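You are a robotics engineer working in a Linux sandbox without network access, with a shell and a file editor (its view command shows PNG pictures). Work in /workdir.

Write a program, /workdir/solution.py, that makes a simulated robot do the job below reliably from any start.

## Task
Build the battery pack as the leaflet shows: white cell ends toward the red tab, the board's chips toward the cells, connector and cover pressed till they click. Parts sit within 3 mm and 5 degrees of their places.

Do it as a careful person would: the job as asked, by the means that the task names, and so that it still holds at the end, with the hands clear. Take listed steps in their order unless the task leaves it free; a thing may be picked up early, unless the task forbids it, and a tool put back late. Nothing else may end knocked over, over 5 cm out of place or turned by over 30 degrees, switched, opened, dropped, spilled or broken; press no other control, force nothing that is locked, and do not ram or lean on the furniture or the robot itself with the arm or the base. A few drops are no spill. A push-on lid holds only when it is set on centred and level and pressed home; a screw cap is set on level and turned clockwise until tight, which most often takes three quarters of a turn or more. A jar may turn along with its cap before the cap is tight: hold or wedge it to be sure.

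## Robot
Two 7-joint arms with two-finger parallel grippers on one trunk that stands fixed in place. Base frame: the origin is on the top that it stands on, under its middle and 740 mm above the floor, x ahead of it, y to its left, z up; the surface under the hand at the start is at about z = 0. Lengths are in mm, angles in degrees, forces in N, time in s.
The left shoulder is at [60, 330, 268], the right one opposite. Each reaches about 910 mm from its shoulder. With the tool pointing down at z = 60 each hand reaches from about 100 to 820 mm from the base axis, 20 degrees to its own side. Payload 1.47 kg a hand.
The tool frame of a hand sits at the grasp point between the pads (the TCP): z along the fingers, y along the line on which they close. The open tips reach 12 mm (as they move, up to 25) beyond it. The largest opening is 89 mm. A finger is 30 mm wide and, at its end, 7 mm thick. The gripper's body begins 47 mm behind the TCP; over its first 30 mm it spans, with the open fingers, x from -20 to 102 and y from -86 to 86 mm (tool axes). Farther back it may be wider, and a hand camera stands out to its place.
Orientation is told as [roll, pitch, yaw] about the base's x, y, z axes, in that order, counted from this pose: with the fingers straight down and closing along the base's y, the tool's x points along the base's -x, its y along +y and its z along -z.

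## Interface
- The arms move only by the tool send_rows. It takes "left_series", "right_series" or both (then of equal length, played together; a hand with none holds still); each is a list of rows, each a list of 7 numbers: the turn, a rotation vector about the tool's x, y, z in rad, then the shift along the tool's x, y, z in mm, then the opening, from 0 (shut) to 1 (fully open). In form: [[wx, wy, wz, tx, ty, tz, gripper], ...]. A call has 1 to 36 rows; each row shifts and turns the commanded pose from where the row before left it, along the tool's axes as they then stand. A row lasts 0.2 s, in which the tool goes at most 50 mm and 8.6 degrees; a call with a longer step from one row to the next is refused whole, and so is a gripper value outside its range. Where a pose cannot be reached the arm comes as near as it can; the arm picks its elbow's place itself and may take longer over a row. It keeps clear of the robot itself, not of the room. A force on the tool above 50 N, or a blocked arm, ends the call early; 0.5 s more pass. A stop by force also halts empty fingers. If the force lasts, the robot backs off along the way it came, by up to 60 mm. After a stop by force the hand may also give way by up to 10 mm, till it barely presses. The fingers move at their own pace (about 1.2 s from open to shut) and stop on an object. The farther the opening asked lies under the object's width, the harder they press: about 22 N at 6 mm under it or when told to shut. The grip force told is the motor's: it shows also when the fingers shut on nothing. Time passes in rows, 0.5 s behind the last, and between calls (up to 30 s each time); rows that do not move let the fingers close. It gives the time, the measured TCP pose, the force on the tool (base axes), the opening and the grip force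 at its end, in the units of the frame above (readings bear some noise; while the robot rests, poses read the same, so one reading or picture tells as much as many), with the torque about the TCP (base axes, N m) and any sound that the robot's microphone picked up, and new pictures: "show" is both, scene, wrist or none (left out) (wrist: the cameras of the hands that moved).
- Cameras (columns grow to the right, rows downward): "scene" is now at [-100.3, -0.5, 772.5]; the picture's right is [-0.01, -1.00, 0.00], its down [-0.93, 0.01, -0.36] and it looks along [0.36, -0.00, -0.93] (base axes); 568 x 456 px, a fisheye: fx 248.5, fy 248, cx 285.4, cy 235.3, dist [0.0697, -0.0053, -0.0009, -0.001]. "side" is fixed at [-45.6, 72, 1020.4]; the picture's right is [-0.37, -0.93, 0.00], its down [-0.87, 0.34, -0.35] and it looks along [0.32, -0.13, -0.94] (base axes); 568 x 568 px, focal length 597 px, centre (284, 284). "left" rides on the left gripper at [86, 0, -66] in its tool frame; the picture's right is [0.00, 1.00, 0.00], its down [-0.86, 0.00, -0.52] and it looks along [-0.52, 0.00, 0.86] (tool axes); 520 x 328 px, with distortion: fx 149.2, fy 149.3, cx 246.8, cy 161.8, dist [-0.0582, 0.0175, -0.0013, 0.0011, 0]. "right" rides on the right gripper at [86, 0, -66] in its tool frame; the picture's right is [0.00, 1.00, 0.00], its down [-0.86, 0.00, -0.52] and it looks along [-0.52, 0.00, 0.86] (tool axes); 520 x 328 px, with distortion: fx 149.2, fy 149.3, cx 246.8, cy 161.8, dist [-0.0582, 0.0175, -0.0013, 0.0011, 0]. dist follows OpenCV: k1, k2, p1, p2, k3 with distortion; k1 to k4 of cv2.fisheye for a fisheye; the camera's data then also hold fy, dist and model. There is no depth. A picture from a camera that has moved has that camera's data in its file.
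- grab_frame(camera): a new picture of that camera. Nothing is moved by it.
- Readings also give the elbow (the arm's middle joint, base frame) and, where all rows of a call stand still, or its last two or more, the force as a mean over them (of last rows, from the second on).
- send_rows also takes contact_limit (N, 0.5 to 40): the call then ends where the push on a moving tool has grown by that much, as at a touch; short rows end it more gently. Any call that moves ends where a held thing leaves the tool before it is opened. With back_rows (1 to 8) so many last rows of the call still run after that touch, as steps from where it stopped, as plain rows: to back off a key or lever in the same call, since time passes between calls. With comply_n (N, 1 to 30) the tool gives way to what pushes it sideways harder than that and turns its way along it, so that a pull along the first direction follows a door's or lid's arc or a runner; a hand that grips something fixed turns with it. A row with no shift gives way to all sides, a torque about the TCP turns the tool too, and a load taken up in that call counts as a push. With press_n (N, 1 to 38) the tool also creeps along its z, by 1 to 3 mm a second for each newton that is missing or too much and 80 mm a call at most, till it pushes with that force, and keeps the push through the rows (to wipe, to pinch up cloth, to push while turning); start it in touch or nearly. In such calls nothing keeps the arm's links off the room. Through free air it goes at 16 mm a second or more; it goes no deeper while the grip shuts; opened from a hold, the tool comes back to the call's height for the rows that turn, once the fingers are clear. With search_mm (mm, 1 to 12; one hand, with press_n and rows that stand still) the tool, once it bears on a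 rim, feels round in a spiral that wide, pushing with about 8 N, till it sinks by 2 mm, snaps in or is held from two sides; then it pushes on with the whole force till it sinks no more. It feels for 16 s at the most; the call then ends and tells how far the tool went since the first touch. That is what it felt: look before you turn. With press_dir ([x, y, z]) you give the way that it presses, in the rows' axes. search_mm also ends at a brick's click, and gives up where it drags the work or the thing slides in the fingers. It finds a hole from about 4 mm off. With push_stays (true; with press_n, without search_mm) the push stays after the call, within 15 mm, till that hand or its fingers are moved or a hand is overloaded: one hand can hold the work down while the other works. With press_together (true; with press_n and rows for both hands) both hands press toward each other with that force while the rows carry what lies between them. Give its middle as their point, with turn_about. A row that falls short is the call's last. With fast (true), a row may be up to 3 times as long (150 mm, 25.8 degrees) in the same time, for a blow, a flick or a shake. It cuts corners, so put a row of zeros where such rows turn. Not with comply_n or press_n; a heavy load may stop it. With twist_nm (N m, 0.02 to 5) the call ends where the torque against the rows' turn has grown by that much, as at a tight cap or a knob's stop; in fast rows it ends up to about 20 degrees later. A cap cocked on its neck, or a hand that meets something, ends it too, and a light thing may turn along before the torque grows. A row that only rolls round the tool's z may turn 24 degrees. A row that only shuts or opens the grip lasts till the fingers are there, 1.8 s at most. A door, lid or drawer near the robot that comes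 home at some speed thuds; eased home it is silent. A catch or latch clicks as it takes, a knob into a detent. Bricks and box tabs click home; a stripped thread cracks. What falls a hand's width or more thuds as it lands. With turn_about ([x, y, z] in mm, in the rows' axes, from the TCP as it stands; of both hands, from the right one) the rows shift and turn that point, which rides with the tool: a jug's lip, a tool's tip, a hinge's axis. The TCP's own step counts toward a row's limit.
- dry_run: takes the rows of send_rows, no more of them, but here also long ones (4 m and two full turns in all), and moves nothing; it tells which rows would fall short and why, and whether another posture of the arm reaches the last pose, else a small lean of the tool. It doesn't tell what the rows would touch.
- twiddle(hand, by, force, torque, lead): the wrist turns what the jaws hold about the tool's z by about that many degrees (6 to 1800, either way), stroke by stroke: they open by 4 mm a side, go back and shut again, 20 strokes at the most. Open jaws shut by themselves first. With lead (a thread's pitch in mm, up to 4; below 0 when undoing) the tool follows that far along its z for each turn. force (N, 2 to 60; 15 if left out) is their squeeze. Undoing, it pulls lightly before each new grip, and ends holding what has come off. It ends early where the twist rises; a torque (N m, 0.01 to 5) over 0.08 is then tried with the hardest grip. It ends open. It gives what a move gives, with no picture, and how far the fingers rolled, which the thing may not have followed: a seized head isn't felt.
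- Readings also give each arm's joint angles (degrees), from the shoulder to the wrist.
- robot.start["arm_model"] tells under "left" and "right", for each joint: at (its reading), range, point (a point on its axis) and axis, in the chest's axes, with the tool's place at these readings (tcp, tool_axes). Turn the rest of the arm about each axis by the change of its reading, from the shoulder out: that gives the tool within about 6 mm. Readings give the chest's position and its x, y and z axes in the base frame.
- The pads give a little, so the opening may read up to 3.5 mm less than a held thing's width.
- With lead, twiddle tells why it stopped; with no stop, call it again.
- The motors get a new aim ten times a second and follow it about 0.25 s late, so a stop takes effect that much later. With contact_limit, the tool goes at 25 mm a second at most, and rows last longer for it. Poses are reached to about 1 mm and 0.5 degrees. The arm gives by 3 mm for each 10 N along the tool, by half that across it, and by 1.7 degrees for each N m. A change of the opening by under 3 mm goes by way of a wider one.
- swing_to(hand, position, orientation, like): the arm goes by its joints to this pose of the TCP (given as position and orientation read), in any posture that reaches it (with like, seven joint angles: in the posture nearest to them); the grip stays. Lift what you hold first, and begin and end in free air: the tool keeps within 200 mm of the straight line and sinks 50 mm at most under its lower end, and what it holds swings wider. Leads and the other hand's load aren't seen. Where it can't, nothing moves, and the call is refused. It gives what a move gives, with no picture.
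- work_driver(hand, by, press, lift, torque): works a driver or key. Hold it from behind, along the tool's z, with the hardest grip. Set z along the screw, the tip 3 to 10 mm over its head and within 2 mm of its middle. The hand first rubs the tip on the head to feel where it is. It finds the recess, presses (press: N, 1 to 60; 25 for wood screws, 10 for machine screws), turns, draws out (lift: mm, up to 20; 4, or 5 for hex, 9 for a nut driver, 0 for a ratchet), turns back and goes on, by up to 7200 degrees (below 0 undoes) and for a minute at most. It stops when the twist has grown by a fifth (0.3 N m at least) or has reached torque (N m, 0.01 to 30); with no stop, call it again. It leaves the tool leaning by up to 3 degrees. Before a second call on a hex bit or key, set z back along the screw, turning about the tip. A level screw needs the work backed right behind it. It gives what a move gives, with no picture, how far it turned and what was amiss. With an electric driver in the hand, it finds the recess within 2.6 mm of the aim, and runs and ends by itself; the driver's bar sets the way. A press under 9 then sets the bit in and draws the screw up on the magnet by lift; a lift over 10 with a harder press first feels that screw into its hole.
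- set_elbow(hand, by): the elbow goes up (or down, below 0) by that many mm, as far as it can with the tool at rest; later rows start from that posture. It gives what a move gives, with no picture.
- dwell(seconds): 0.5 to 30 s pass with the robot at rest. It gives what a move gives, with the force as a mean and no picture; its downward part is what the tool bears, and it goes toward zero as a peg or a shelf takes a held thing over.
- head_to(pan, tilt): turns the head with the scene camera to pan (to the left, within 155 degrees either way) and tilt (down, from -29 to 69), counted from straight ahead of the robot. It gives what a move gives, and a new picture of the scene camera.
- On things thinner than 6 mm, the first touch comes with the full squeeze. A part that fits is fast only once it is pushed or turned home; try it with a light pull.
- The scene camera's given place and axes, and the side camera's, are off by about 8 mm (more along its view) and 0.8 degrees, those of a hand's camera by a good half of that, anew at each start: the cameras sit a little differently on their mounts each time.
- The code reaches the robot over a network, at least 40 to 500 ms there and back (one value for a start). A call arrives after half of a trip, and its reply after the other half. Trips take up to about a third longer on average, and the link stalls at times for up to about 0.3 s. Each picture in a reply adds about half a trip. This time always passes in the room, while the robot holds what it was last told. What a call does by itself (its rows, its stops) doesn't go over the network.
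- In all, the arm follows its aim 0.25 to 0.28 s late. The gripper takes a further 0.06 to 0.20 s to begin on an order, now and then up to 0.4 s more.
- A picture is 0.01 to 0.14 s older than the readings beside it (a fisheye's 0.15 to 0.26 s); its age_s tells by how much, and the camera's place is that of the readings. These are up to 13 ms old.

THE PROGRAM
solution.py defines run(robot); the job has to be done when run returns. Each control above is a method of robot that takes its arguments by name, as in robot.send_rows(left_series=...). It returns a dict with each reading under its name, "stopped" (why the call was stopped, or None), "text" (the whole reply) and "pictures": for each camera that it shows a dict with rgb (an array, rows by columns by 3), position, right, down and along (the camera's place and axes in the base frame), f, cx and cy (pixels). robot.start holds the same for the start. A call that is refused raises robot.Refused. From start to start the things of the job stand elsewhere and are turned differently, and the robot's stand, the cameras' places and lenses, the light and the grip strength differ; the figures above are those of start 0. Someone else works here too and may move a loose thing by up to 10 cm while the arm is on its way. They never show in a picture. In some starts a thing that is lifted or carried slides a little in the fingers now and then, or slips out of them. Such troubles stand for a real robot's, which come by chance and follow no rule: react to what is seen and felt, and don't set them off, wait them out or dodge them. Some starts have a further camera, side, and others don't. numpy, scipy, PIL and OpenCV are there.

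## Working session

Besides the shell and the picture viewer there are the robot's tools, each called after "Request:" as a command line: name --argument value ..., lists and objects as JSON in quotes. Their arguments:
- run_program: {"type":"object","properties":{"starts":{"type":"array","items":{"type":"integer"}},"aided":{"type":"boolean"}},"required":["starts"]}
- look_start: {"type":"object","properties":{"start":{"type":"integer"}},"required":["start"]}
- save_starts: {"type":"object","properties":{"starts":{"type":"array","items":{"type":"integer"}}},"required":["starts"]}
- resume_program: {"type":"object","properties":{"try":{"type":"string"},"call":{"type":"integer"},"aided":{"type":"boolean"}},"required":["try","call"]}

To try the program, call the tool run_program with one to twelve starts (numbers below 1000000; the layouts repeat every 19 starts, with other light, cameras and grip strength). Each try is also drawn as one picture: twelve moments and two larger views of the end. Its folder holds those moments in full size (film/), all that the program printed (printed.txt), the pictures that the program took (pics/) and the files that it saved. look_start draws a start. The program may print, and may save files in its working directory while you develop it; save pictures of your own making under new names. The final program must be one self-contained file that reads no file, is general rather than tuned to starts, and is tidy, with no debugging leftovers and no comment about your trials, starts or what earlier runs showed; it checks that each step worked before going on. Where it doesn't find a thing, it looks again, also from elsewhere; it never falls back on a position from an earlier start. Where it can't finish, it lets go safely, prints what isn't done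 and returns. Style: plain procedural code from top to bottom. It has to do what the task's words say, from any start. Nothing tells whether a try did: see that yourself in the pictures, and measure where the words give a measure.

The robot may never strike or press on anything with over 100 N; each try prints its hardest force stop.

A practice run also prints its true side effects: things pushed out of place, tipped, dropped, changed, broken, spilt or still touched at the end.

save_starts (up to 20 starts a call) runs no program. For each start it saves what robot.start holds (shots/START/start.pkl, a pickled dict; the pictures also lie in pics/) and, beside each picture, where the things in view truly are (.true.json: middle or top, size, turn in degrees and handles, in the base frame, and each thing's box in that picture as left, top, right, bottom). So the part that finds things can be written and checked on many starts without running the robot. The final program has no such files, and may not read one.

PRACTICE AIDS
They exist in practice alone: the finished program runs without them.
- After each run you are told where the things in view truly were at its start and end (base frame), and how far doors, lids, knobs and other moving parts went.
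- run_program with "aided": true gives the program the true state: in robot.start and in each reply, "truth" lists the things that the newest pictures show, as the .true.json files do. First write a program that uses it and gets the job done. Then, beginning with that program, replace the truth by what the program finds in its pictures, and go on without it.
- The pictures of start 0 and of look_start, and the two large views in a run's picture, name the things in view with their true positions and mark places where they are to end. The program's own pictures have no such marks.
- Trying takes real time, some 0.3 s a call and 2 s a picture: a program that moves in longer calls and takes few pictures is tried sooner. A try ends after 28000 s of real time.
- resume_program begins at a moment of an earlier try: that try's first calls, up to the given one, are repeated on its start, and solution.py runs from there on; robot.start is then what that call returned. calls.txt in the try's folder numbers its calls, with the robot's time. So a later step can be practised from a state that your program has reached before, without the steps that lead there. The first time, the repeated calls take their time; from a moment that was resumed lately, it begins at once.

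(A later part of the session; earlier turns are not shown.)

```bash
cd /workdir; cat dev/src/c_see.py
```

```text
# ---------------------------------------------------------------- pictures

def project(view, points):
    """The column and row at which points are seen."""
    x, y, z = np.moveaxis(apply(inverse(view['pose']), points), -1, 0)
    lens, radius = view['lens'], np.hypot(x, y) + 1e-9
    k = lens['dist']
    if lens['model'] == 'fisheye':
        angle = np.arctan2(radius, z)
        x, y = np.array([x, y]) * angle * np.polyval([*k[::-1], 1], angle ** 2) / radius
    else:
        x, y = np.array([x, y]) / np.maximum(z, radius / 3)
        square = x * x + y * y
        scale = np.polyval([k[4], k[1], k[0], 1], square) + 2 * (k[2] * y + k[3] * x)
        x, y = x * scale + k[3] * square, y * scale + k[2] * square
    return np.stack([lens['f'] * x + lens['cx'], lens['fy'] * y + lens['cy']], -1)


def sample(view, image, points):
    """The values of an image at the places where points are seen."""
    pixels = project(view, points)
    return map_coordinates(image, [pixels[..., 1], pixels[..., 0]], order=1, mode='nearest')


def hidden(view, points, boxes=()):
    """Whether lines of sight miss the picture or the table, or meet the robot or one of the boxes."""
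    eye, pixels = view['pose'][:3, 3], project(view, points)
    rays = (points - eye) / np.linalg.norm(points - eye, axis=-1, keepdims=True) + 1e-9
    ground = eye[:2] - rays[..., :2] * eye[2] / np.minimum(rays[..., 2:], -1e-3)
    out = np.any((pixels < 3) | (pixels > np.array(view['rgb'].shape[1::-1]) - 4), -1)
    out |= np.any((ground < (ROOM['back'], ROOM['right'])) | (ground > (ROOM['front'], ROOM['left'])), -1)
    for *centre, radius in view['spheres']:
        out |= rays @ (centre - eye) > math.sqrt(max(np.sum((centre - eye) ** 2) - radius ** 2, 0))
    for pose, size in [*view['boxes'], *boxes]:
        local, start = rays @ pose[:3, :3], (pose[:3, 3] - eye) @ pose[:3, :3]
        half = np.sign(local) * np.array(size) / 2
        out |= np.maximum(((start - half) / local).max(-1), 0) < ((start + half) / local).min(-1)
    return out


def table_grid(xs, ys, z=0.):
    return np.stack(np.broadcast_arrays(np.array(xs)[:, None], np.array(ys), z), -1).astype(float)


def ramp(values, low, high):
    return np.clip((values - low) / (high - low), 0, 1)


def colour_layers(view):
    """For each colour, how sure it is that a pixel has it. Colours are judged against that of the table.

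    Violet stands apart from the rest: it is what tells the board from the table even where it gleams.
    """
    red, green, blue = np.moveaxis(np.log(cv2.GaussianBlur(view['rgb'], (0, 0), 0.6) + 8), -1, 0)
    tints = np.array([blue - red, green - (red + blue) / 2, (red + green + blue) / 3])
    points = table_grid(range(-50, 500, 15), range(-500, 500, 15))
    points = points[~hidden(view, points)]
    if len(points) > 150:
        values = np.array([sample(view, tint, points) for tint in tints])
        TINT[view['camera']] = np.median(values[:, values[0] > np.percentile(values[0], 75) - 0.2], 1)
    blueness, greenness, light = tints - TINT[view['camera']][:, None, None]
    layers = {'green': ramp(greenness, 0.12, 0.28), 'red': ramp(-blueness, 0.7, 1.0) * ramp(-greenness, 0.1, 0.25),
              'navy': ramp(blueness, 0.15, 0.35) * ramp(-light, 0.2, 0.5)}
    rest = np.clip(1 - sum(layers.values()), 0, 1)
    grey = rest * np.maximum(ramp(-blueness, 0.15, 0.3), ramp(-light, 1.0, 1.3))
    layers.update(table=rest - grey, pale=grey * ramp(light, -0.6, -0.25), dark=grey * ramp(-light, 0.25, 0.6))
    violet = ramp(blueness / 2 - greenness, 0.03, 0.07)
    return {**layers, 'violet': violet, 'other': 1 - violet}


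def view_of(camera, picture):
    """A picture with what is needed to measure in it: the camera's pose, what blocks its sight, the colours."""
    spheres = [(SHOULDER[0], side * SHOULDER[1], z, 70) for side in (1, -1) for z in range(0, 280, 45)]
    spheres += [(x, side * SHOULDER[1], z, radius) for side in (1, -1)
                for x, z, radius in ((-15, 20, 35), (60, 300, 90))]
    spheres += [(-z / 8, 0, z, 62 if z < 150 else 45) for z in range(0, 400, 50)]
    boxes = []
    for hand in HANDS:
        centres, radii = arm_spheres(hand, posture_of(hand), width(hand))
        count = len(ARM_SPHERES) - 3 if hand == camera else len(radii)
        spheres += [(*centre, radius + 8) for centre, radius in zip(centres[0, :count], radii) if radius > 9]
        tip, half = tip_reach(width(hand)), width(hand) / 2
        boxes += [(tool(hand) @ shift(0, side * (half + y), tip - z), size) for side in (1, -1)
                  for y, z, size in ((5, 20, (34, 14, 44)), (14, 45, (36, 32, 40)), (28, 66, (46, 60, 40)))]
        boxes += [(tool(hand) @ shift(0, 0, -100), (80, 170, 108))]
        if hand in HELD:
            boxes += [(tool(hand) @ HELD[hand][1], np.add(SIZE[HELD[hand][0]['kind']], 5))]
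    given = shift(*picture['position'])
    given[:3, :3] = Rotation.from_matrix(np.array([picture['right'], picture['down'], picture['along']]).T).as_matrix()
    carrier = tool(camera) if camera in HANDS else given
    MOUNT.setdefault(camera, inverse(carrier) @ given)
    view = {'camera': camera, 'carrier': carrier, 'pose': carrier @ MOUNT[camera], 'lens': picture,
            'rgb': picture['rgb'].astype(np.float32), 'spheres': np.array(spheres), 'boxes': boxes}
    view['layers'] = colour_layers(view)
    return view


# ---------------------------------------------------------------- finding things roughly, by their colours

def layer(view, names):
    return sum(view['layers'][name] for name in names.split())


def stencil(patches, yaw, offsets):
    """The weights that each patch of a pattern, and the rim around them all, gives to a map of the table."""
    points, step = table_grid(offsets, offsets), offsets[1] - offsets[0]
    gaps = [box_gap(points, turn('z', yaw) @ shift(x, y), (length, breadth, 999))
            for _, _, x, y, length, breadth in patches]
    areas = [np.clip(0.5 - gap / step, 0, 1) for gap in gaps] + [np.abs(np.min(gaps, 0) - 10) < 5]
    return [(area / area.sum()).astype(np.float32) for area in areas]


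def matches(view, kind, centre, radius, boxes):
    """Where a picture's colours fit the look of a kind of thing, the best place first.

    Each match has a score from -1 to 1, a pose, and whether the picture tells which way round the thing lies.
    """
    patches, rim = LOOKS[kind]
    extent = max(math.hypot(abs(x) + length / 2, abs(y) + breadth / 2) for *_, x, y, length, breadth in patches)
    step = 4 if extent > 70 else 2
    reach = int((extent + 15) / step)
    offsets = np.arange(-reach, reach + 1) * step
    ends = np.clip(np.add(centre, [[-radius], [radius]]), (ROOM['back'], ROOM['right']), (ROOM['front'], ROOM['left']))
    points = table_grid(*(np.arange(low + offsets[0], high + offsets[-1] + 1, step) for low, high in ends.T),
                        SIZE[kind][2] / 2 + SHOWN.get(kind, 0))
    seen = ~hidden(view, points, boxes) / sum(weight for _, weight, *_ in [*patches, rim])
    maps = [(weight * (2 * sample(view, layer(view, names), points) - 1) * seen).astype(np.float32)
            for names, weight, *_ in [*patches, rim]]
    yaws = np.arange(-8, 9, 4) if kind == 'leaflet' else np.arange(0, 360, 4 if extent > 50 else 12)
    scores = np.array([sum(cv2.matchTemplate(colour, area, cv2.TM_CCORR)
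                           for colour, area in zip(maps, stencil(patches, yaw, offsets))) for yaw in yaws])
    best, places, found = scores.max(0), points[reach:-reach, reach:-reach], []
    while best.max() > 0.3 and len(found) < (8 if kind == 'cell' else 3):
        i, j = np.unravel_index(np.argmax(best), best.shape)
        k = np.argmax(scores[:, i, j])
        pose = level(*places[i, j, :2], SIZE[kind][2] / 2, yaws[k])
        found.append((best[i, j], pose, best[i, j] > scores[k - len(yaws) // 2, i, j] + 0.06))
        best[box_gap(places, pose, SIZE[kind]) < 5] = -1
    return found


# ---------------------------------------------------------------- placing things exactly, by their outlines

def box_corners(pose, size):
    return apply(pose, np.array(list(itertools.product((-0.5, 0.5), repeat=3))) * size)


def outline(eye, corners):
    """Points on the outline of a convex solid as it is seen from an eye, and the outward directions there."""
    hull = ConvexHull(np.vstack([corners, eye]))
    points, normals = [np.zeros((0, 3))], [np.zeros((0, 3))]
    for face, normal in zip(hull.simplices, hull.equations[:, :3]):
        ends = corners[face[face < len(corners)]]
        if len(ends) == 2:
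            points.append(np.linspace(*ends, max(int(math.dist(*ends) / 1.5), 3) + 2)[1:-1])
            normals.append(np.tile(normal, (len(points[-1]), 1)))
    return np.vstack(points), np.vstack(normals)


def sleeve_outline(eye, pose):
    """The same for the green sleeve of a cell: its two flanks and the near halves of its two rims."""
    _, y, z = apply(inverse(pose), eye)
    around = np.r_[np.repeat((-1, 1), 30), np.tile(np.linspace(-0.6, 0.6, 12), 2)]
    angles = math.atan2(z, y) + around * math.acos(min(9 / math.hypot(y, z), 1))
    along = np.r_[np.tile(np.linspace(-30, 18, 30), 2), np.repeat((-32.5, 20.5), 12)]
    radial = np.c_[0 * angles, np.cos(angles), np.sin(angles)]
    points, normals = apply(pose, 9 * radial + np.outer(along, (1, 0, 0))), radial @ pose[:3, :3].T
    rims = np.cross(np.cross(np.outer(along[60:], pose[:3, 0]), normals[60:]), points[60:] - eye)
    normals[60:] = rims / np.linalg.norm(rims, axis=1, keepdims=True)
    return points, normals


def edge_marks(view, thing, reach, boxes):
    """Points of a thing's outline, each with the plane through the camera in which the picture shows it.

    The planes are scaled so that a point's distance from its plane comes out in pixels; NaN where no edge shows.
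    """
    pose, eye, cell = thing['pose'], view['pose'][:3, 3], thing['kind'] == 'cell'
    own, points, normals = boxes_of(thing), [], []
    if thing['kind'] in SHOWN:
        own = [(pose @ shift(z=SHOWN[thing['kind']]), (*SIZE[thing['kind']][:2], 0.1))]
    for i, box in enumerate(own[:2 if thing['kind'] == 'shell' else 1]):
        point, normal = sleeve_outline(eye, pose) if cell else outline(eye, box_corners(*box))
        free = ~hidden(view, point, [(at, np.add(size, 3)) for at, size in own[:i] + own[i + 1:]] + boxes)
        points, normals = points + list(point[free]), normals + list(normal[free])
    if len(points) < 10:
        return np.zeros((0, 3)), np.zeros((0, 3))
    points, normals = np.array(points), np.array(normals)
    pixel = 1 / np.linalg.norm(project(view, points + normals) - project(view, points), axis=1)[:, None]
    reach = np.maximum(reach / pixel, 1.5)
    offsets = np.arange(-int(reach.max()) - 3, int(reach.max()) + 3.1, 0.25)
    line = points[:, None] + (offsets * pixel)[..., None] * normals[:, None]
    mix, beyond = EDGES.get(part_of(thing), ((-1, 0, 1), 'table navy'))
    shade = gaussian_filter1d(sample(view, view['rgb'] @ mix, line), 2, order=1)
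    behind = sample(view, layer(view, beyond), line)
    change = np.roll(behind, -9, 1) - np.roll(behind, 9, 1)
    peaks = (shade > np.roll(shade, 1, 1)) & (shade >= np.roll(shade, -1, 1)) & (change > 0.25) & (abs(offsets) < reach)
    row, best = np.arange(len(points)), np.argmax(peaks * shade, 1).clip(1, len(offsets) - 2)
    before, peak, after = (shade[row, best + i] for i in (-1, 0, 1))
    offset = offsets[best] + 0.125 * (before - after) / np.minimum(before - 2 * peak + after, -1e-9)
    offset[~peaks[row, best]] = np.nan
    rays = points - eye
    planes = normals / pixel - offset[:, None] * rays / np.sum(rays ** 2, 1)[:, None]
    return apply(inverse(pose), points), planes @ view['pose'][:3, :3]


def fit(views, thing, reaches, with_mount=False):
    """Shift and turn a thing on the table till its outline fits the pictures; the camera's mount, too, if asked.

    Tells for each picture the share of the outline that fits, and how many points hold the less certain direction.
    """
    def errors(change):
        change = np.r_[change, np.zeros(10 - len(change))]
        pose, mount = thing['pose'] @ level(*change[:2], 0, change[2]), twist(change[3:6], change[6:9])
        return [np.sum(apply(inverse(view['pose'] @ mount) @ pose, points) * planes, 1) + change[9]
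                for view, (points, planes) in zip(views, marks)]

    boxes = screens(thing['kind'])
    for reach in reaches:
        marks = [edge_marks(view, thing, reach, boxes) for view in views]
        shown = np.isfinite(np.concatenate(errors([])))
        if shown.sum() < 10:
            return [0] * len(views), 0
        change = least_squares(lambda change: np.r_[np.concatenate(errors(change))[shown], change / 10],
                               np.zeros(10 if with_mount else 3), loss='cauchy', f_scale=0.25 + reach / 10).x
        fitting = [np.abs(error) < 0.8 for error in errors(change)]
        thing['pose'] = thing['pose'] @ level(*change[:2], 0, change[2])
        for view in views if with_mount else ():
            view['pose'] = view['pose'] @ twist(change[3:6], change[6:9])
    normals = np.vstack([planes[fits] @ view['pose'][:2, :3].T
                         for view, (_, planes), fits in zip(views, marks, fitting)])
    normals /= np.linalg.norm(normals, axis=1, keepdims=True)
    return [(fits.sum() + 3) / (len(fits) + 3) for fits in fitting], np.linalg.eigvalsh(normals.T @ normals)[0]


# ---------------------------------------------------------------- keeping track of things

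def forget(thing):
    THINGS[:] = [other for other in THINGS if other is not thing]


def screens(kind):
    """The boxes of what may hide a kind of thing or be mistaken for it; not of the things against which it shows."""
    boxes = []
    for thing in THINGS:
        own = boxes_of(thing) if thing['kind'] != kind else []
        if thing['kind'] in SHOWS_ON.get(kind, ()):
            own = [box for box in own if box[1] is SIZE[kind.split()[-1]]]
            if thing['kind'] in PALE and kind in ('stray plate', 'stray connector'):
                own.append((thing['pose'] @ shift(*PALE[thing['kind']][0]), PALE[thing['kind']][1]))
        boxes += own
    return [(pose, np.add(size, 3)) for pose, size in boxes]


def laid_down(view, kind, pose):
    """Slide a sighting along the line of sight till it rests on what lies there; a cell sinks into the shell."""
    eye, place = view['pose'][:3, 3], pose[:3, 3]
    tops = [7 if (kind, thing['kind']) == ('cell', 'shell') else SIZE[thing['kind']][2] for thing in THINGS
            if kind not in FIXTURES and thing['kind'] in FIXTURES
            and box_gap(place, thing['pose'], (*SIZE[thing['kind']][:2], 99)) < 0]
    height = max(tops, default=0) + SIZE[kind][2] / 2
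    return shift(*(eye - place) * (height - place[2]) / (eye[2] - place[2])) @ pose


def track(views, thing, reaches=(8, 4, 1), least=0.5, firmness=2):
    """Fit a thing's outline near its known pose. Tells whether that worked; if not, the pose stays."""
    trial = dict(thing)
    shares, hold = fit(views, trial, reaches)
    if min(shares) < least or hold < firmness:
        return False
    thing.update(pose=trial['pose'], rough=views[0]['camera'] not in HANDS)
    return True


def cap_score(view, pose):
    """How much the place of a cell's cap looks like one: pale, and lighter than what is beside it."""
    facing = pose @ turn('x', heading(apply(inverse(pose), view['pose'][:3, 3])[1:]) - 90)
    cap = apply(facing, table_grid((24, 27, 30), (-6, -3, 0, 3, 6), 8))
    beside = apply(facing, table_grid((24, 27, 30), (-12, 12)))
    light = np.log(view['rgb'].mean(-1) + 8)
    score = sample(view, light + 2 * layer(view, 'pale'), cap).mean() - sample(view, light, beside).mean()
    ground = sample(view, layer(view, 'pale'), apply(facing, table_grid((-15, 0, 10), (-14, 14)))).mean()
    return 1 + ground if hidden(view, cap).any() else score


def sightings(view, kind, centre, radius):
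    """The things of a kind that a picture shows about a place, each with whether it could be placed exactly."""
    found, small = [], kind == 'connector'
    for score, pose, decided in matches(view, kind, centre, radius, screens(kind)):
        known = min(of_kind(kind), key=lambda thing: apart(thing['pose'], pose), default=None)
        if known and not decided and kind != 'cell' and known['pose'][:3, 0] @ pose[:3, 0] < 0:
            pose = pose @ turn('z', 180)
        thing = {'kind': kind, 'pose': laid_down(view, kind, pose), 'rough': True}
        least = 0.5 if not small else 0.65 if score > 0.9 else 0.85
        fitted = track([view], thing, (16, 8, 4, 1) if kind in FIXTURES else (8, 4, 1), least)
        reverse = thing['pose'] @ level(-12, 0, 0, 180)
        if kind == 'cell' and cap_score(view, reverse) > cap_score(view, thing['pose']):
            thing['pose'] = reverse
        sure = fitted and score > 0.75 if small else fitted or score > 0.65
        if sure and not any(overlap(thing, other) for other, _ in found):
            found.append((thing, fitted))
        if found and kind != 'cell':
            break
    return found


def overlap(thing, other):
    return box_gap(other['pose'][:3, 3], thing['pose'], np.add(SIZE[thing['kind']], (0, 10, 99))) < 0


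def notice(view, kind, centre, radius):
    """Bring what is known of a kind of thing in line with a picture."""
    stale = of_kind(kind)
    if stale and kind != 'cell' and view['camera'] in HANDS:
        if track([view], stale[0], (32, 16, 8, 4, 1) if stale[0]['rough'] and kind in FIXTURES else (8, 4, 1), 0.75):
            return
    for sighting, fitted in sightings(view, kind, centre, radius):
        same = [thing for thing in stale if kind != 'cell' or overlap(sighting, thing)]
        stale = [thing for thing in stale if not any(thing is other for other in same)]
        for twin in same[1:]:
            forget(twin)
        if not same:
            THINGS.append(sighting)
        elif fitted or same[0]['rough'] or not overlap(sighting, same[0]):
            same[0].update(sighting)
    for thing in stale:
        points = apply(thing['pose'], np.linspace((-0.5, 0, 0), (0.5, 0, 0), 7) * SIZE[kind])
        if math.dist(thing['pose'][:2, 3], centre) < radius - 15 and not hidden(view, points, screens(kind)).any():
            forget(thing)


def plates_on(view, holder):
    """Matches for a plate that fell on the holder: steel is a little bluer than the holder, or it gleams."""
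    points = apply(holder['pose'], table_grid(range(-75, 76, 5), range(-45, 30, 5), 2))
    points = points[~hidden(view, points)]
    if len(points) < 100:
        return []
    red, green, blue = np.moveaxis(np.log(cv2.GaussianBlur(view['rgb'], (0, 0), 0.7) + 8), -1, 0)
    blueness, light = (tint - np.median(sample(view, tint, points)) for tint in (blue - red, green))
    steel = np.maximum(ramp(blueness, 0.004, 0.014), ramp(light, 0.15, 0.3))
    inside = cv2.erode(layer(view, 'pale dark'), np.ones((5, 5)))
    layers = {**dict.fromkeys(view['layers'], 0 * steel), 'pale': steel * inside, 'table': 0.6 - (steel - 0.4) * inside}
    boxes = [(pose, np.add(size, 3)) for pose, size in boxes_of(holder)[1 + len(SLOTS):]]
    return matches({**view, 'layers': layers}, 'stray plate', holder['pose'][:2, 3], 100, boxes)


def marks_on(view, pose, length):
    """How strongly the brightness varies along a line."""
    line = apply(pose, table_grid(np.arange(-length / 2, length / 2, 0.5), (-1, 0, 1)))
    light = np.log(sample(view, view['rgb'].mean(-1), line).mean(1) + 8)
    return np.std(light - gaussian_filter1d(light, length / 4))


def measure_table(view):
    """Find the table's edges, erring inward; walls stand along the front one and, clear of the arm, the right one."""
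    xs, ys = np.arange(-400, 1000, 4), np.arange(-1000, 1000, 4)
    points = table_grid(xs, ys)
    blue = (sample(view, layer(view, 'table'), points) > 0.5) & ~hidden(view, points)
    blue = cv2.morphologyEx(blue.astype(np.uint8), cv2.MORPH_OPEN, np.ones((9, 9), np.uint8))
    xs, ys = xs[blue.sum(1) > 25], ys[blue.sum(0) > 20]
    ROOM.update(back=xs[0] + 20, front=xs[-1] - 20, right=min(ys[0] + 20, SHOULDER[1] - 180), left=ys[-1] - 20)
```

```bash
cd /workdir; cat dev/src/d_plan.py
```

```text
# ---------------------------------------------------------------- planning

def approach(hand, pose, opening, skip=(), load=None):
    """The cost of coming down on a tool pose and the posture above it; None if it cannot be done."""
    spheres = hand_spheres(opening)
    points, radii = apply(pose, spheres[:, :3]), spheres[:, 3]
    if min(room_gap(points, radii).min(), body_gap(points, radii).min(), table_gap(points, radii, skip).min() + 1) < 0:
        return None
    postures = postures_for(hand, pose)
    postures = postures[in_range(postures)]
    postures = postures[np.argsort(strain(hand, postures))]
    for batch in (postures[:3], postures[3:40]):
        if not len(batch):
            break
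        gaps = gaps_of(hand, batch, opening, load, skip=skip)
        costs = strain(hand, batch) + np.maximum((15, 35, 0.8) - gaps, 0) @ (0.4, 0.25, 5)
        costs[np.any(gaps < (0, 0, -1), 1)] = np.inf
        for i in np.argsort(costs)[:3]:
            if costs[i] == np.inf or (len(batch) == 3 and gaps[i, 1] < 10):
                break
            above = nearest_posture(hand, at_height(pose, max(HOVER, pose[2, 3])), batch[i])
            if above is not None and np.abs(above - batch[i]).max() < 25 and barred(hand, above) < 2:
                if np.all(gaps_of(hand, above, opening)[0, :2] > 0):
                    return costs[i] + 4 * barred(hand, above), above
    return None


def grip_of(kind, across, height, opening, lean=0, along=0, roll=0):
    """A grip from above: the tool's pose in the thing's frame, and that pose as it counts at the seat.

    A leaning hand grips higher, so that its fingers' corners stay clear; a cell may be turned upright afterwards.
    """
    spare, slant = 5 if kind in ('cell', 'connector') else 0, math.radians(abs(lean))
    start = turn('z', across) @ shift(x=along)
    end = shift(z=height + max(15 * math.sin(slant) - spare, 0) / math.cos(slant)) @ DOWN
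    pose = start @ turn('x', roll) @ turn('y', lean) @ end
    return {'pose': pose, 'seated': start @ end if kind == 'cell' else pose, 'opening': opening,
            'cost': abs(lean) / (8 if spare else 3) + abs(along) / 12 + abs(roll) / 5}


def fitting_grips(kind, leans=(0,)):
    """The grips with which a part can go to its seat."""
    across, height, opening = GRIP[kind][:3]
    return [grip_of(kind, across + flip, height, opening, lean) for lean in leans for flip in (0, 180)]


def pinches(kind, across, along, lean=30, spare=14):
    """Grips with the corners of the leaning fingers, down at the level on which a part lies.

    Each tells the turn about the part's length that sets it upright with its top away from the hand.
    """
    gap = SIZE[kind][0 if across else 1] if spare else 0
    shut = 0 if kind == 'stray board' else max(gap - 8, 0)
    corner = shift(along) @ turn('y', lean) @ DOWN @ shift(math.copysign(15, lean), 0, -tip_reach(gap))
    return [{'pose': shift(z=-SIZE[kind][2] / 2 - 0.5) @ turn('z', angle) @ corner @ turn('z', flip), 'upright': angle,
             'opening': gap + spare, 'shut': shut, 'cost': flip / 90 + max(lean - 30, 0) / 8 + abs(along) / 10}
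            for angle in (across, across - 180) for flip in (0, 180)]


def low_way(kind, pose, grips, heights, later):
    """The lowest way to bring the fingers to a stray part such that they stay clear after a later shift and closing."""
    for height in heights:
        thing = {'kind': kind, 'pose': at_height(pose, height + SIZE[kind][2] / 2)}
        for way in pick_ways([thing], grips):
            spheres, tool_pose = hand_spheres(way['grip']['shut']), thing['pose'] @ way['grip']['pose']
            ahead = pose[:3, 0] * np.sign((pose - tool_pose)[:3, 3] @ pose[:3, 0])
            if table_gap(apply(tool_pose, spheres[:, :3]) + later * ahead, spheres[:, 3]).min() > -0.9:
                return {**way, 'ahead': ahead}
    return None


def fetching_grips(kind):
    """The grips with which a part can be put elsewhere on the table."""
    if kind not in GRIP:
        places = [(0, share * SIZE[kind][0]) for share in (0, 0.35, -0.35)] + [(90, 0)] * (kind != 'flat board')
        return [grip for lean in (30, 55) for place in places for grip in pinches(kind, *place, lean)]
    leans = (0, 15, -15, 30, -30)
    grips = fitting_grips(kind, leans)
    if kind in ('connector', 'plate'):
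        grips += [grip_of(kind, across, 23, opening, lean) for lean in (*leans, 45, -45, 55, -55)
                  for across, opening in ((0, 26), (180, 26), (90, 52), (-90, 52))]
    if kind == 'cell':
        grips += [grip_of(kind, flip, 21.5, 28, lean, end * (26 - abs(lean) / 3), roll) for flip in (0, 180)
                  for end in (0, 1, -1) for lean in (0, 20, -20, 40, -40, 55, -55) for roll in (0, 10, -10)]
    return grips


def pick_ways(things, grips):
    """The ways to pick one of these things up, the best first."""
    ways = []
    for thing, hand, grip in itertools.product(things, HANDS, grips):
        found = approach(hand, thing['pose'] @ grip['pose'], grip['opening'], [thing])
        if found:
            cost = found[0] + grip['cost'] + (hand != NOW['hand'])
            ways.append({'thing': thing, 'hand': hand, 'grip': grip, 'above': found[1], 'cost': cost})
    return sorted(ways, key=lambda way: way['cost'])


def seat_way(hand, grip, seat, shell):
    """The best way to bring a part to its seat: the cost, the posture above it, the tool in the shell's frame."""
    kind, middle, yaws = seat
    ways = []
    for yaw in yaws:
        local = level(*middle, yaw) @ grip
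        found = approach(hand, shell @ local, GRIP[kind][3], THINGS)
        if found:
            ways.append((*found, local))
    return min(ways, key=lambda way: way[0], default=None)


def direct_way(things, seat, leans=(0,)):
    """The best way for one hand to take one of these things straight to the seat."""
    best = {'cost': math.inf, 'seat cost': math.inf}
    for way in pick_ways(things, fitting_grips(seat[0], leans)):
        if way['cost'] >= best['cost']:
            break
        found = seat_way(way['hand'], way['grip']['seated'], seat, of_kind('shell')[0]['pose'])
        if found and way['cost'] + found[0] < best['cost']:
            best = {**way, 'cost': way['cost'] + found[0], 'seat cost': found[0]}
    return best


def shell_is_handy(pose):
    """Whether both hands reach the outermost seats of a shell at this pose with ease."""
    for seat, hand in itertools.product((SEATS[0], SEATS[3], SEATS[-2]), HANDS):
        found = seat_way(hand, fitting_grips(seat[0])[0]['pose'], seat, pose)
        if not found or found[0] > 6:
            return False
    return True


def free_spots(thing, margin):
    """Poses on the open table at which a thing has room, the nearest first."""
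    size, pose = np.array(SIZE[thing['kind']]), thing['pose']
    rim = np.array([(x, y, 0) for x in np.linspace(-0.5, 0.5, int(size[0] / 20) + 3) * size[0]
                    for y in np.linspace(-0.5, 0.5, 3) * size[1]])
    if thing['kind'] == 'shell':
        rim = np.vstack([rim, [(134, y, 0) for y in (-15, 15)], [(x, 47, 0) for x in (40, 60, 80)]])
    places = table_grid(range(180, 500, 20), range(-400, 401, 20), size[2] / 2).reshape(-1, 3)
    spots = []
    for yaw in range(-90, 91, 15 if thing['kind'] == 'shell' else 45):
        axes = turn('z', heading(pose[:3, 0]) + yaw)
        points = places[:, None] + apply(axes, rim)
        gaps = np.minimum(room_gap(points, 50), body_gap(points, 70))
        for other in THINGS:
            if other is not thing:
                for box in boxes_of(other):
                    gaps = np.minimum(gaps, box_gap(points, *box))
        spots += [(np.linalg.norm(place - pose[:3, 3]) + abs(yaw), shift(*place) @ axes)
                  for place in places[gaps.min(1) > margin]]
    return [spot for _, spot in sorted(spots, key=lambda pair: pair[0])]


def nearest_way(hand, choices, like):
    """Of some tool poses in free air, each with a cost of its own, the posture that is easiest to take."""
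    ways = []
    for cost, pose in choices:
        found = approach(hand, pose, OPENING[hand], load=HELD.get(hand))
        if found and found[0] < 12:
            ways.append((cost + found[0] + np.abs(found[1] - like).max() / 50, found[1]))
    return min(ways, key=lambda way: way[0], default=(0, None))[1]


def lookout(hand, point, distance):
    """A posture from which the hand's camera sees a point of the table from about this far, or None."""
    choices = []
    for yaw, lean in itertools.product(range(0, 360, 45), (0, 20)):
        pose = level(*point, 0, yaw) @ turn('y', lean) @ DOWN
        pose = pose @ shift(*-(MOUNT[hand][:3, 3] + distance * np.array([-0.34, 0, 0.94])))
        sight = np.linspace(apply(pose, MOUNT[hand][:3, 3]), (*point, 10), 12)
        if pose[2, 3] > 60 and body_gap(sight, np.linspace(25, 0, 12)).min() > 0:
            choices.append((lean / 20, pose))
    return nearest_way(hand, choices, posture_of(hand))


def meeting(giver, held, kind):
    """Where the hands can meet to pass a part on: the giver's posture, the taker's just short of it, and its grip."""
    taker, ways = OTHER[giver], []
    for x, yaw, flip, roll in itertools.product((300, 360), (0, 20, -20), (0, 180), (45, -45, 60, -60)):
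        part = level(x, 0, 170, yaw + flip) @ turn('x', roll)
        giving = part @ inverse(held)
        if SIDE[giver] * part[1, 2] > 0 or SIDE[giver] * giving[1, 2] > 0:
            continue
        given = approach(giver, giving, OPENING[giver])
        for grip in fitting_grips(kind) if given else ():
            taking = approach(taker, part @ grip['pose'] @ shift(z=-70), grip['opening'])
            near = nearest_posture(taker, part @ grip['pose'], taking[1]) if taking else None
            if near is not None and np.abs(near - taking[1]).max() < 35:
                gap = np.min([gaps_of(taker, near, grip['opening'], other=given[1]), gaps_of(giver, given[1], 0)])
                if gap > 8:
                    ways.append((given[0] + taking[0] + max(30 - gap, 0), (given[1], taking[1]), grip['pose']))
    if not ways:
        raise Setback('the hands find no place to meet')
    return min(ways, key=lambda way: way[0])[1:]
```

```bash
cd /workdir; sed -n 1,400p dev/src/e_job.py
```

```text
# ---------------------------------------------------------------- looking

def look(hand):
    return view_of(hand, send(hand, np.zeros((1, 6)), show='wrist')['pictures'][hand])


def survey():
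    """Look over the table with the head's camera, and measure the table."""
    ROOM.update(back=-400, front=1000, right=-1000, left=1000)
    view = view_of('scene', call('head_to', pan=0, tilt=69)['pictures']['scene'])
    measure_table(view)
    return view


def look_down_on(point):
    """A view of a point of the table from well above, by whichever hand can; None if neither can."""
    first = NOW['hand'] if HELD else 'left' if point[1] > 0 else 'right'
    for hand in [first] if HELD else [first, OTHER[first]]:
        posture = lookout(hand, point, 280)
        if posture is not None:
            with contextlib.suppress(Setback):
                use(hand)
                travel(hand, posture)
                return look(hand)
    return None


def missing(kind, exact=True):
    """How many things of a kind are not accounted for, or not placed exactly."""
    count = sum(part_of(thing) == kind and not (exact and thing['rough']) for thing in THINGS)
    count += sum(part_of(thing) == kind for thing, _ in HELD.values())
    count += sum(part[0] == kind for load in LOAD.values() for part in load)
    return max(sum(seat[0] == kind for seat in SEATS), 1) - count


def places_to_look(last):
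    """Points that cover the table between them, first those about the pose at which a thing was last known."""
    points = [(400, -80), (380, -350), (150, -440), (120, -130), (120, 130), (150, 440), (400, 350), (400, 80)]
    if last is None:
        return points
    near = last[:2, 3]
    points.sort(key=lambda point: math.dist(point, near))
    return [near + offset for offset in ((0, 0), (-80, 0), (0, 100), (0, -100))] + points


def search(kinds):
    """Look from place to place till nothing of these kinds is missing."""
    for point in places_to_look(LOST[kinds[0]]['pose'] if len(kinds) == 1 and kinds[0] in LOST else None):
        wanted = [kind for kind in kinds if missing(kind) > 0]
        view = look_down_on(point) if wanted else None
        for kind in wanted if view else ():
            notice(view, kind, point, 250)


def the(kind):
    if not of_kind(kind):
        search([kind])
    if not of_kind(kind):
        raise Failure(f'the {kind} is not to be found')
    return of_kind(kind)[0]


def lose_sight(thing):
    """Give up the place of a thing that is not there."""
    forget(thing)
    LOST[part_of(thing)] = thing
    raise Setback(f'the {part_of(thing)} is not where it was last seen')


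def look_closely(hand, thing):
    """Place a thing exactly, and what lies next to it. A fixture also has to fit the view that was kept of it."""
    view, kind, place = look(hand), thing['kind'], thing['pose'][:3, 3]
    for other in THINGS:
        if other is not thing and min(box_gap(place, *box) for box in boxes_of(other)) < 80:
            track([view], other, (4, 1))
    if kind in FIXTURES:
        found = track([*thing.get('views', ()), view], thing) or track([view], thing, firmness=15)
    else:
        notice(view, kind, place[:2], 130)
        found = any(other is thing for other in THINGS) and not thing['rough']
    if not found:
        lose_sight(thing)
    return view


def look_at_whole(hand, thing, like):
    """Go to where the camera sees all of the shell or cover, in a posture like the given one, and place it exactly."""
    stand = at_height(thing['pose'], HOVER)
    choices = [(0, stand @ turn('z', yaw) @ DOWN @ shift(-45)) for yaw in (90, -90)]
    choices += [(3, stand @ turn('z', yaw) @ DOWN @ shift(25, y)) for yaw in (0, 180) for y in (85, -85)]
    posture = nearest_way(hand, choices, like)
    thing['views'] = []
    if posture is not None:
        travel(hand, posture)
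        thing['views'] = [look_closely(hand, thing)]


def calibrate(hand):
    """Find how the camera sits on the hand, from pictures of the shell from all sides."""
    use(hand)
    shell, postures = the('shell'), []
    outward = ((330, 0) - shell['pose'][:2, 3]) / 5
    for yaw, x, z, lean, roll in ((90, 45, 78, 0, 0), (45, 0, 130, 20, 0), (0, -30, 78, 0, 0), (315, 0, 90, 0, 20),
                                  (270, 0, 78, 0, 0), (225, 0, 130, 20, 0), (180, -30, 78, 0, 0), (135, 0, 90, 0, -20)):
        pose = shell['pose'] @ turn('z', yaw) @ shift(x, 0, z - 6) @ turn('y', lean) @ turn('x', roll) @ DOWN
        choices = [(2 * step, shift(*step * outward, 40 * step) @ pose) for step in range(4)]
        posture = nearest_way(hand, choices, PARKED)
        postures += [] if posture is None else [posture]
    views = []
    for posture in sorted(postures, key=lambda posture: -posture[6] * np.sign(posture_of(hand)[6])):
        with contextlib.suppress(Setback):
            travel(hand, posture)
            views.append(look(hand))
    if len(views) < 4:
        raise Setback(f'the {hand} camera got too few pictures of the shell')
    trial = dict(shell)
    shares, hold = fit(views, trial, (18, 12, 6, 3, 1, 1), with_mount=True)
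    if min(shares) < 0.55 or hold < 50:
        lose_sight(shell)
    shell.update(pose=trial['pose'], rough=False)
    MOUNT[hand] = inverse(views[0]['carrier']) @ views[0]['pose']
    return views


# ---------------------------------------------------------------- handling

def lower(hand, pose, limit):
    """Go down gently till the pose is reached or something pushes back. Tells how far from it the tool stopped."""
    move(hand, pose, step=3, contact_limit=limit)
    return apart(tool(hand), pose)


def press(hand, force):
    """Press down with a steady force. Tells the TCP's height then."""
    send(hand, np.zeros((5, 6)), press_n=force)
    AIM[hand] = at_height(AIM[hand], tool(hand)[2, 3] - 0.45 * force)
    return tool(hand)[2, 3]


def grip_and_lift(hand, thing, pose, shut=0):
    """Shut the fingers on a thing that has this pose in the tool frame, and lift it."""
    opening, (least, most) = OPENING[hand], grip_range(thing, pose)
    set_opening(hand, shut)
    LOAD['holder'] = [slot for slot in LOAD['holder'] if slot is not thing.get('slot')]
    if not least < width(hand) < most:
        set_opening(hand, opening)
        lose_sight(thing)
    forget(thing)
    HELD[hand] = thing, pose
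    rise(hand, HOVER)
    check_held(hand)


def reach_over(way):
    """Bring the hand over a thing, opened for its grip."""
    use(way['hand'])
    set_opening(way['hand'], way['grip']['opening'])
    if way['thing']['kind'] == 'cover':
        look_at_whole(way['hand'], way['thing'], way['above'])
    travel(way['hand'], way['above'])


def reach_down(way):
    """Go down from there to the grip, the last of the way by touch."""
    pose = way['thing']['pose'] @ way['grip']['pose']
    line_up(way['hand'], shift(z=21) @ pose)
    if lower(way['hand'], pose, 6) > 3:
        BARRED.append((way['hand'], way['above']))
        raise Setback(f'the fingers did not get down to the {part_of(way["thing"])}')


def pick(way, held_as):
    """Look at a thing from close by, grip it and lift it."""
    hand, thing, grip, before = way['hand'], way['thing'], way['grip'], way['thing']['pose']
    reach_over(way)
    if 'slot' in thing:
        look_closely(hand, the(thing['fixture']))
        thing.update(in_slot(thing['slot'], thing['fixture']))
    else:
        look_closely(hand, thing)
    if apart(before, thing['pose']) > 12 or np.linalg.norm(turn_between(before, thing['pose'])) > 15:
        raise Setback(f'the {part_of(thing)} lies otherwise than it seemed')
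    if approach(hand, thing['pose'] @ grip['pose'], grip['opening'], [thing]) is None:
        raise Setback(f'there is no room for the fingers at the {part_of(thing)}')
    reach_down(way)
    x, _, z = (inverse(tool(hand)) @ thing['pose'] @ grip['pose'])[:3, 3]
    grip_and_lift(hand, thing, shift(x, 0, z) @ inverse(grip[held_as]), grip.get('shut', 0))


def check_cell(hand):
    """See at which finger the white end of a held cell is."""
    view, (thing, pose) = look(hand), HELD[hand]
    check_held(hand)
    near = apply(tool(hand) @ pose, [0, 0, 0])
    near += 9 * (view['pose'][:3, 3] - near) / math.dist(view['pose'][:3, 3], near)
    along = np.outer(np.arange(24, 30), (tool(hand) @ pose)[:3, 0])
    if sample(view, layer(view, 'green'), near + along).sum() > sample(view, layer(view, 'green'), near - along).sum():
        HELD[hand] = thing, pose @ turn('z', 180)


def let_go(hand, opening):
    """Open the fingers. Tells what they held, with its pose."""
    thing, pose = HELD.pop(hand)
    LOST[part_of(thing)] = {'kind': thing['kind'], 'pose': tool(hand) @ pose, 'upright': thing.get('upright')}
    set_opening(hand, opening)
    return LOST[part_of(thing)]


def spot_way(hand, thing, grip, opening, margin, suits=lambda spot: True):
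    """A way to put a thing on a free spot that suits: the posture above it and the tool's pose there, or None."""
    for spot in free_spots(thing, margin)[:400]:
        found = approach(hand, spot @ grip, opening, [thing])
        if found and found[0] < 12 and suits(spot):
            return found[1], spot @ grip
    return None


def set_down(hand, spot, opening):
    """Carry the held thing to a spot and leave it there."""
    travel(hand, spot[0])
    move(hand, shift(z=18) @ spot[1])
    lower(hand, shift(z=-2) @ spot[1], 4)
    check_held(hand)
    thing = let_go(hand, opening)
    pose = level(*thing['pose'][:2, 3], SIZE[thing['kind']][2] / 2, heading(thing['pose'][:3, 0]))
    if not thing['kind'].startswith('stray'):
        THINGS.append({**thing, 'pose': pose, 'rough': False})
    rise(hand, HOVER)


def put_aside(way, margin, suits=lambda spot: True):
    """Take a thing to a free spot of the table that suits. Tells whether there is one."""
    hand, grip = way['hand'], way['grip']
    spot = spot_way(hand, way['thing'], grip['pose'], grip['opening'], margin, suits)
    if spot:
        pick(way, 'pose')
        set_down(hand, spot, grip['opening'])
    return bool(spot)


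def put_away(hand):
    """Lay down whatever the hand holds."""
    thing, pose = HELD[hand]
    thing['pose'], opening = tool(hand) @ pose, min(width(hand) + 12, 88)
    for margin in (30, 8):
        spot = spot_way(hand, thing, inverse(pose), opening, margin)
        if spot:
            return set_down(hand, spot, opening)
    raise Setback(f'there is no room to lay the {thing["kind"]} down')


def check_cover(hand):
    """See by its label that the held cover is centred between the fingers; if it is not, lay it down.

    That is done a few times at most, since a gleam on the cover may pass for its label.
    """
    view, (thing, pose), along = look(hand), HELD[hand], np.arange(-90, 100, 0.5)
    check_held(hand)
    top = table_grid(along, (-13.5, 0, 13.5), pose[2, 3] - SIZE['cover'][2] / 2)
    light = np.log(sample(view, view['rgb'].mean(-1), apply(tool(hand), top)).max(1) + 8)
    away = np.abs(along - along[:, None])
    patterns = 2. * (away < PALE['cover'][1][0] / 2) - (away < SIZE['cover'][0] / 2)
    middle = along[np.argmax(patterns @ np.tanh(4 * (light - np.percentile(light, (5, 95)).mean())))]
    if abs(middle) > 7 and NOW['regrips'] < 4:
        NOW['regrips'] += 1
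        HELD[hand] = thing, shift(x=middle - pose[0, 3]) @ pose
        put_away(hand)
        raise Setback(f'the cover was {abs(middle):.0f} mm off centre in the fingers')


def make_room():
    """Move the shell out onto the open table if the hands cannot work well where it lies. Tells whether it moved."""
    if shell_is_handy(the('shell')['pose']):
        return False
    search(LOOSE)
    return any(put_aside(way, 12, shell_is_handy) for way in pick_ways([the('shell')], fetching_grips('shell'))[:3])


# ---------------------------------------------------------------- getting a fallen part back

def hand_over(giver, upright):
    """Pass a part that was picked up lying flat to the other hand, which takes it by its top edge."""
    taker, (thing, held) = OTHER[giver], HELD[giver]
    kind, held = part_of(thing), held @ turn('x', upright)
    postures, grip = meeting(giver, held, kind)
    use(giver)
    set_opening(taker, GRIP[kind][2])
    for hand, posture in zip((giver, taker), postures):
        travel(hand, posture)
    pose = tool(giver) @ held @ grip
    for back in (30, 20):
        AIM[taker] = tool(taker)
        move(taker, pose @ shift(z=-back))
    AIM[taker], free = tool(taker), taker
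    if lower(taker, pose, 5) < 3:
        set_opening(taker, 0)
        del HELD[giver]
        HELD[taker], free = ({'kind': kind}, inverse(grip)), giver
        set_opening(giver, width(giver) + 12)
    move(free, AIM[free] @ shift(z=-60), step=8)
    use(OTHER[free])
    check_held(OTHER[free])
    if free == taker:
        put_away(giver)
        raise Setback(f'the other hand did not get to the {kind}')


def pick_flat(thing):
    """Pinch a part that lies flat so that it can be handed over; failing that, put it where there is room."""
    across, along = PINCH[part_of(thing)]
    grips = [grip for grip in pinches(thing['kind'], across, along)
             if not across or thing['upright'] in (None, grip['upright'])]
    ways = pick_ways([thing], grips)
    if ways:
        pick(ways[0], 'pose')
        hand_over(ways[0]['hand'], thing['upright'] or ways[0]['grip']['upright'])
    elif not any(put_aside(way, 45) for way in pick_ways([thing], fetching_grips(thing['kind']))[:2]):
        forget(thing)
        shove(part_of(thing), thing['pose'])
        lose_sight(thing)


def look_from(pose, yaws, leans=(0,)):
    """A close view of a small part, from whichever of these sides a hand can take it; None if there is none."""
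    choices = [(4 * rank, at_height(pose, HOVER) @ turn('z', yaw) @ shift(30) @ turn('y', -lean) @ DOWN)
               for yaw in yaws for rank, lean in enumerate(leans)]
    for hand in (NOW['hand'], OTHER[NOW['hand']]):
        posture = nearest_way(hand, choices, posture_of(hand))
        if posture is not None:
            use(hand)
            set_opening(hand, max(OPENING[hand], 40))
            travel(hand, posture)
            return look(hand)
    return None


def top_side(view, thing):
    """The turn about its length that sets a flat part upright, by its chips or contacts; None if either will do."""
    if thing['kind'] == 'flat board':
        marks = [marks_on(view, thing['pose'] @ shift(0, y, 1), 90) for y in (3, -3)]
        if marks[1] > max(marks[0], 0.15):
            thing['pose'] = thing['pose'] @ turn('z', 180)
        return -90 if max(marks) > 0.15 else 90
    if thing['kind'] == 'flat connector':
        views = {side: look_from(thing['pose'], [side], (30, 15, 0)) for side in (90, -90)}
        marks = {side: marks_on(view, thing['pose'] @ shift(y=-side / 11), 28) if view else 0.05
                 for side, view in views.items()}
        return max(marks, key=marks.get)
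    return None


def inspect(kind, pose, overview):
    """Look along a stray part on the table to see whether it stands or lies, and where. Tells whether it is there."""
    view = look_from(pose, (0, 180)) or look_from(pose, (45, 135, 225, 315)) or overview
    found = [(fit([view], thing, (2, 1))[0][0], thing) for stance in ('flat ' + kind, kind)
             for thing, fitted in sightings(view, stance, pose[:2, 3], 30) if fitted]
    share, thing = max(found, key=lambda pair: pair[0], default=(0, None))
    if share > 0.7:
        thing['pose'] = pointing_like(thing['pose'], pose)
        thing['upright'] = top_side(view, thing)
        THINGS.append(thing)
    return share > 0.7


def pointing_like(pose, other):
    return pose if pose[:3, 0] @ other[:3, 0] > 0 else pose @ turn('z', 180)


def shove(kind, pose):
    """Push a stray part along its length with shut fingers, out of a place that leaves no room for a grip."""
    stray = 'stray ' + kind
    grips = [grip for lean in (-15, -30) for grip in pinches(stray, 0, SIZE[kind][0] / 2 + 9, lean, 0)]
    way = low_way(stray, pose, grips, (0.8, 4.8, 8, 11), 42)
    if way:
        with contextlib.suppress(Setback):
            reach_over(way)
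            reach_down(way)
            move(way['hand'], shift(*42 * way['ahead']) @ AIM[way['hand']], step=4, contact_limit=12)
        rise(way['hand'], HOVER)


def lift_off(kind, pose):
    """Try to take a stray part off what it lies on and put it on the open table. Tells whether that was done."""
    stray = 'stray ' + kind
    places = [PINCH[kind]] if kind in PINCH else [(0, share * SIZE[kind][0]) for share in (0, 0.28, -0.28)]
    grips = [grip for place in places for grip in pinches(stray, *place, spare=28 if kind == 'cover' else 18)]
    way = low_way(stray, pose, grips, (0, 4, 10.5, 12.5, 19, 21.5), 0)
    if way is None and kind == 'board':
        shove(kind, pose)
    if way is None:
        return False
    try:
        reach_over(way)
        reach_down(way)
        grip_and_lift(way['hand'], way['thing'], inverse(way['grip']['pose']), way['grip']['shut'])
    except Setback:
        rise(way['hand'], HOVER)
        return False
```

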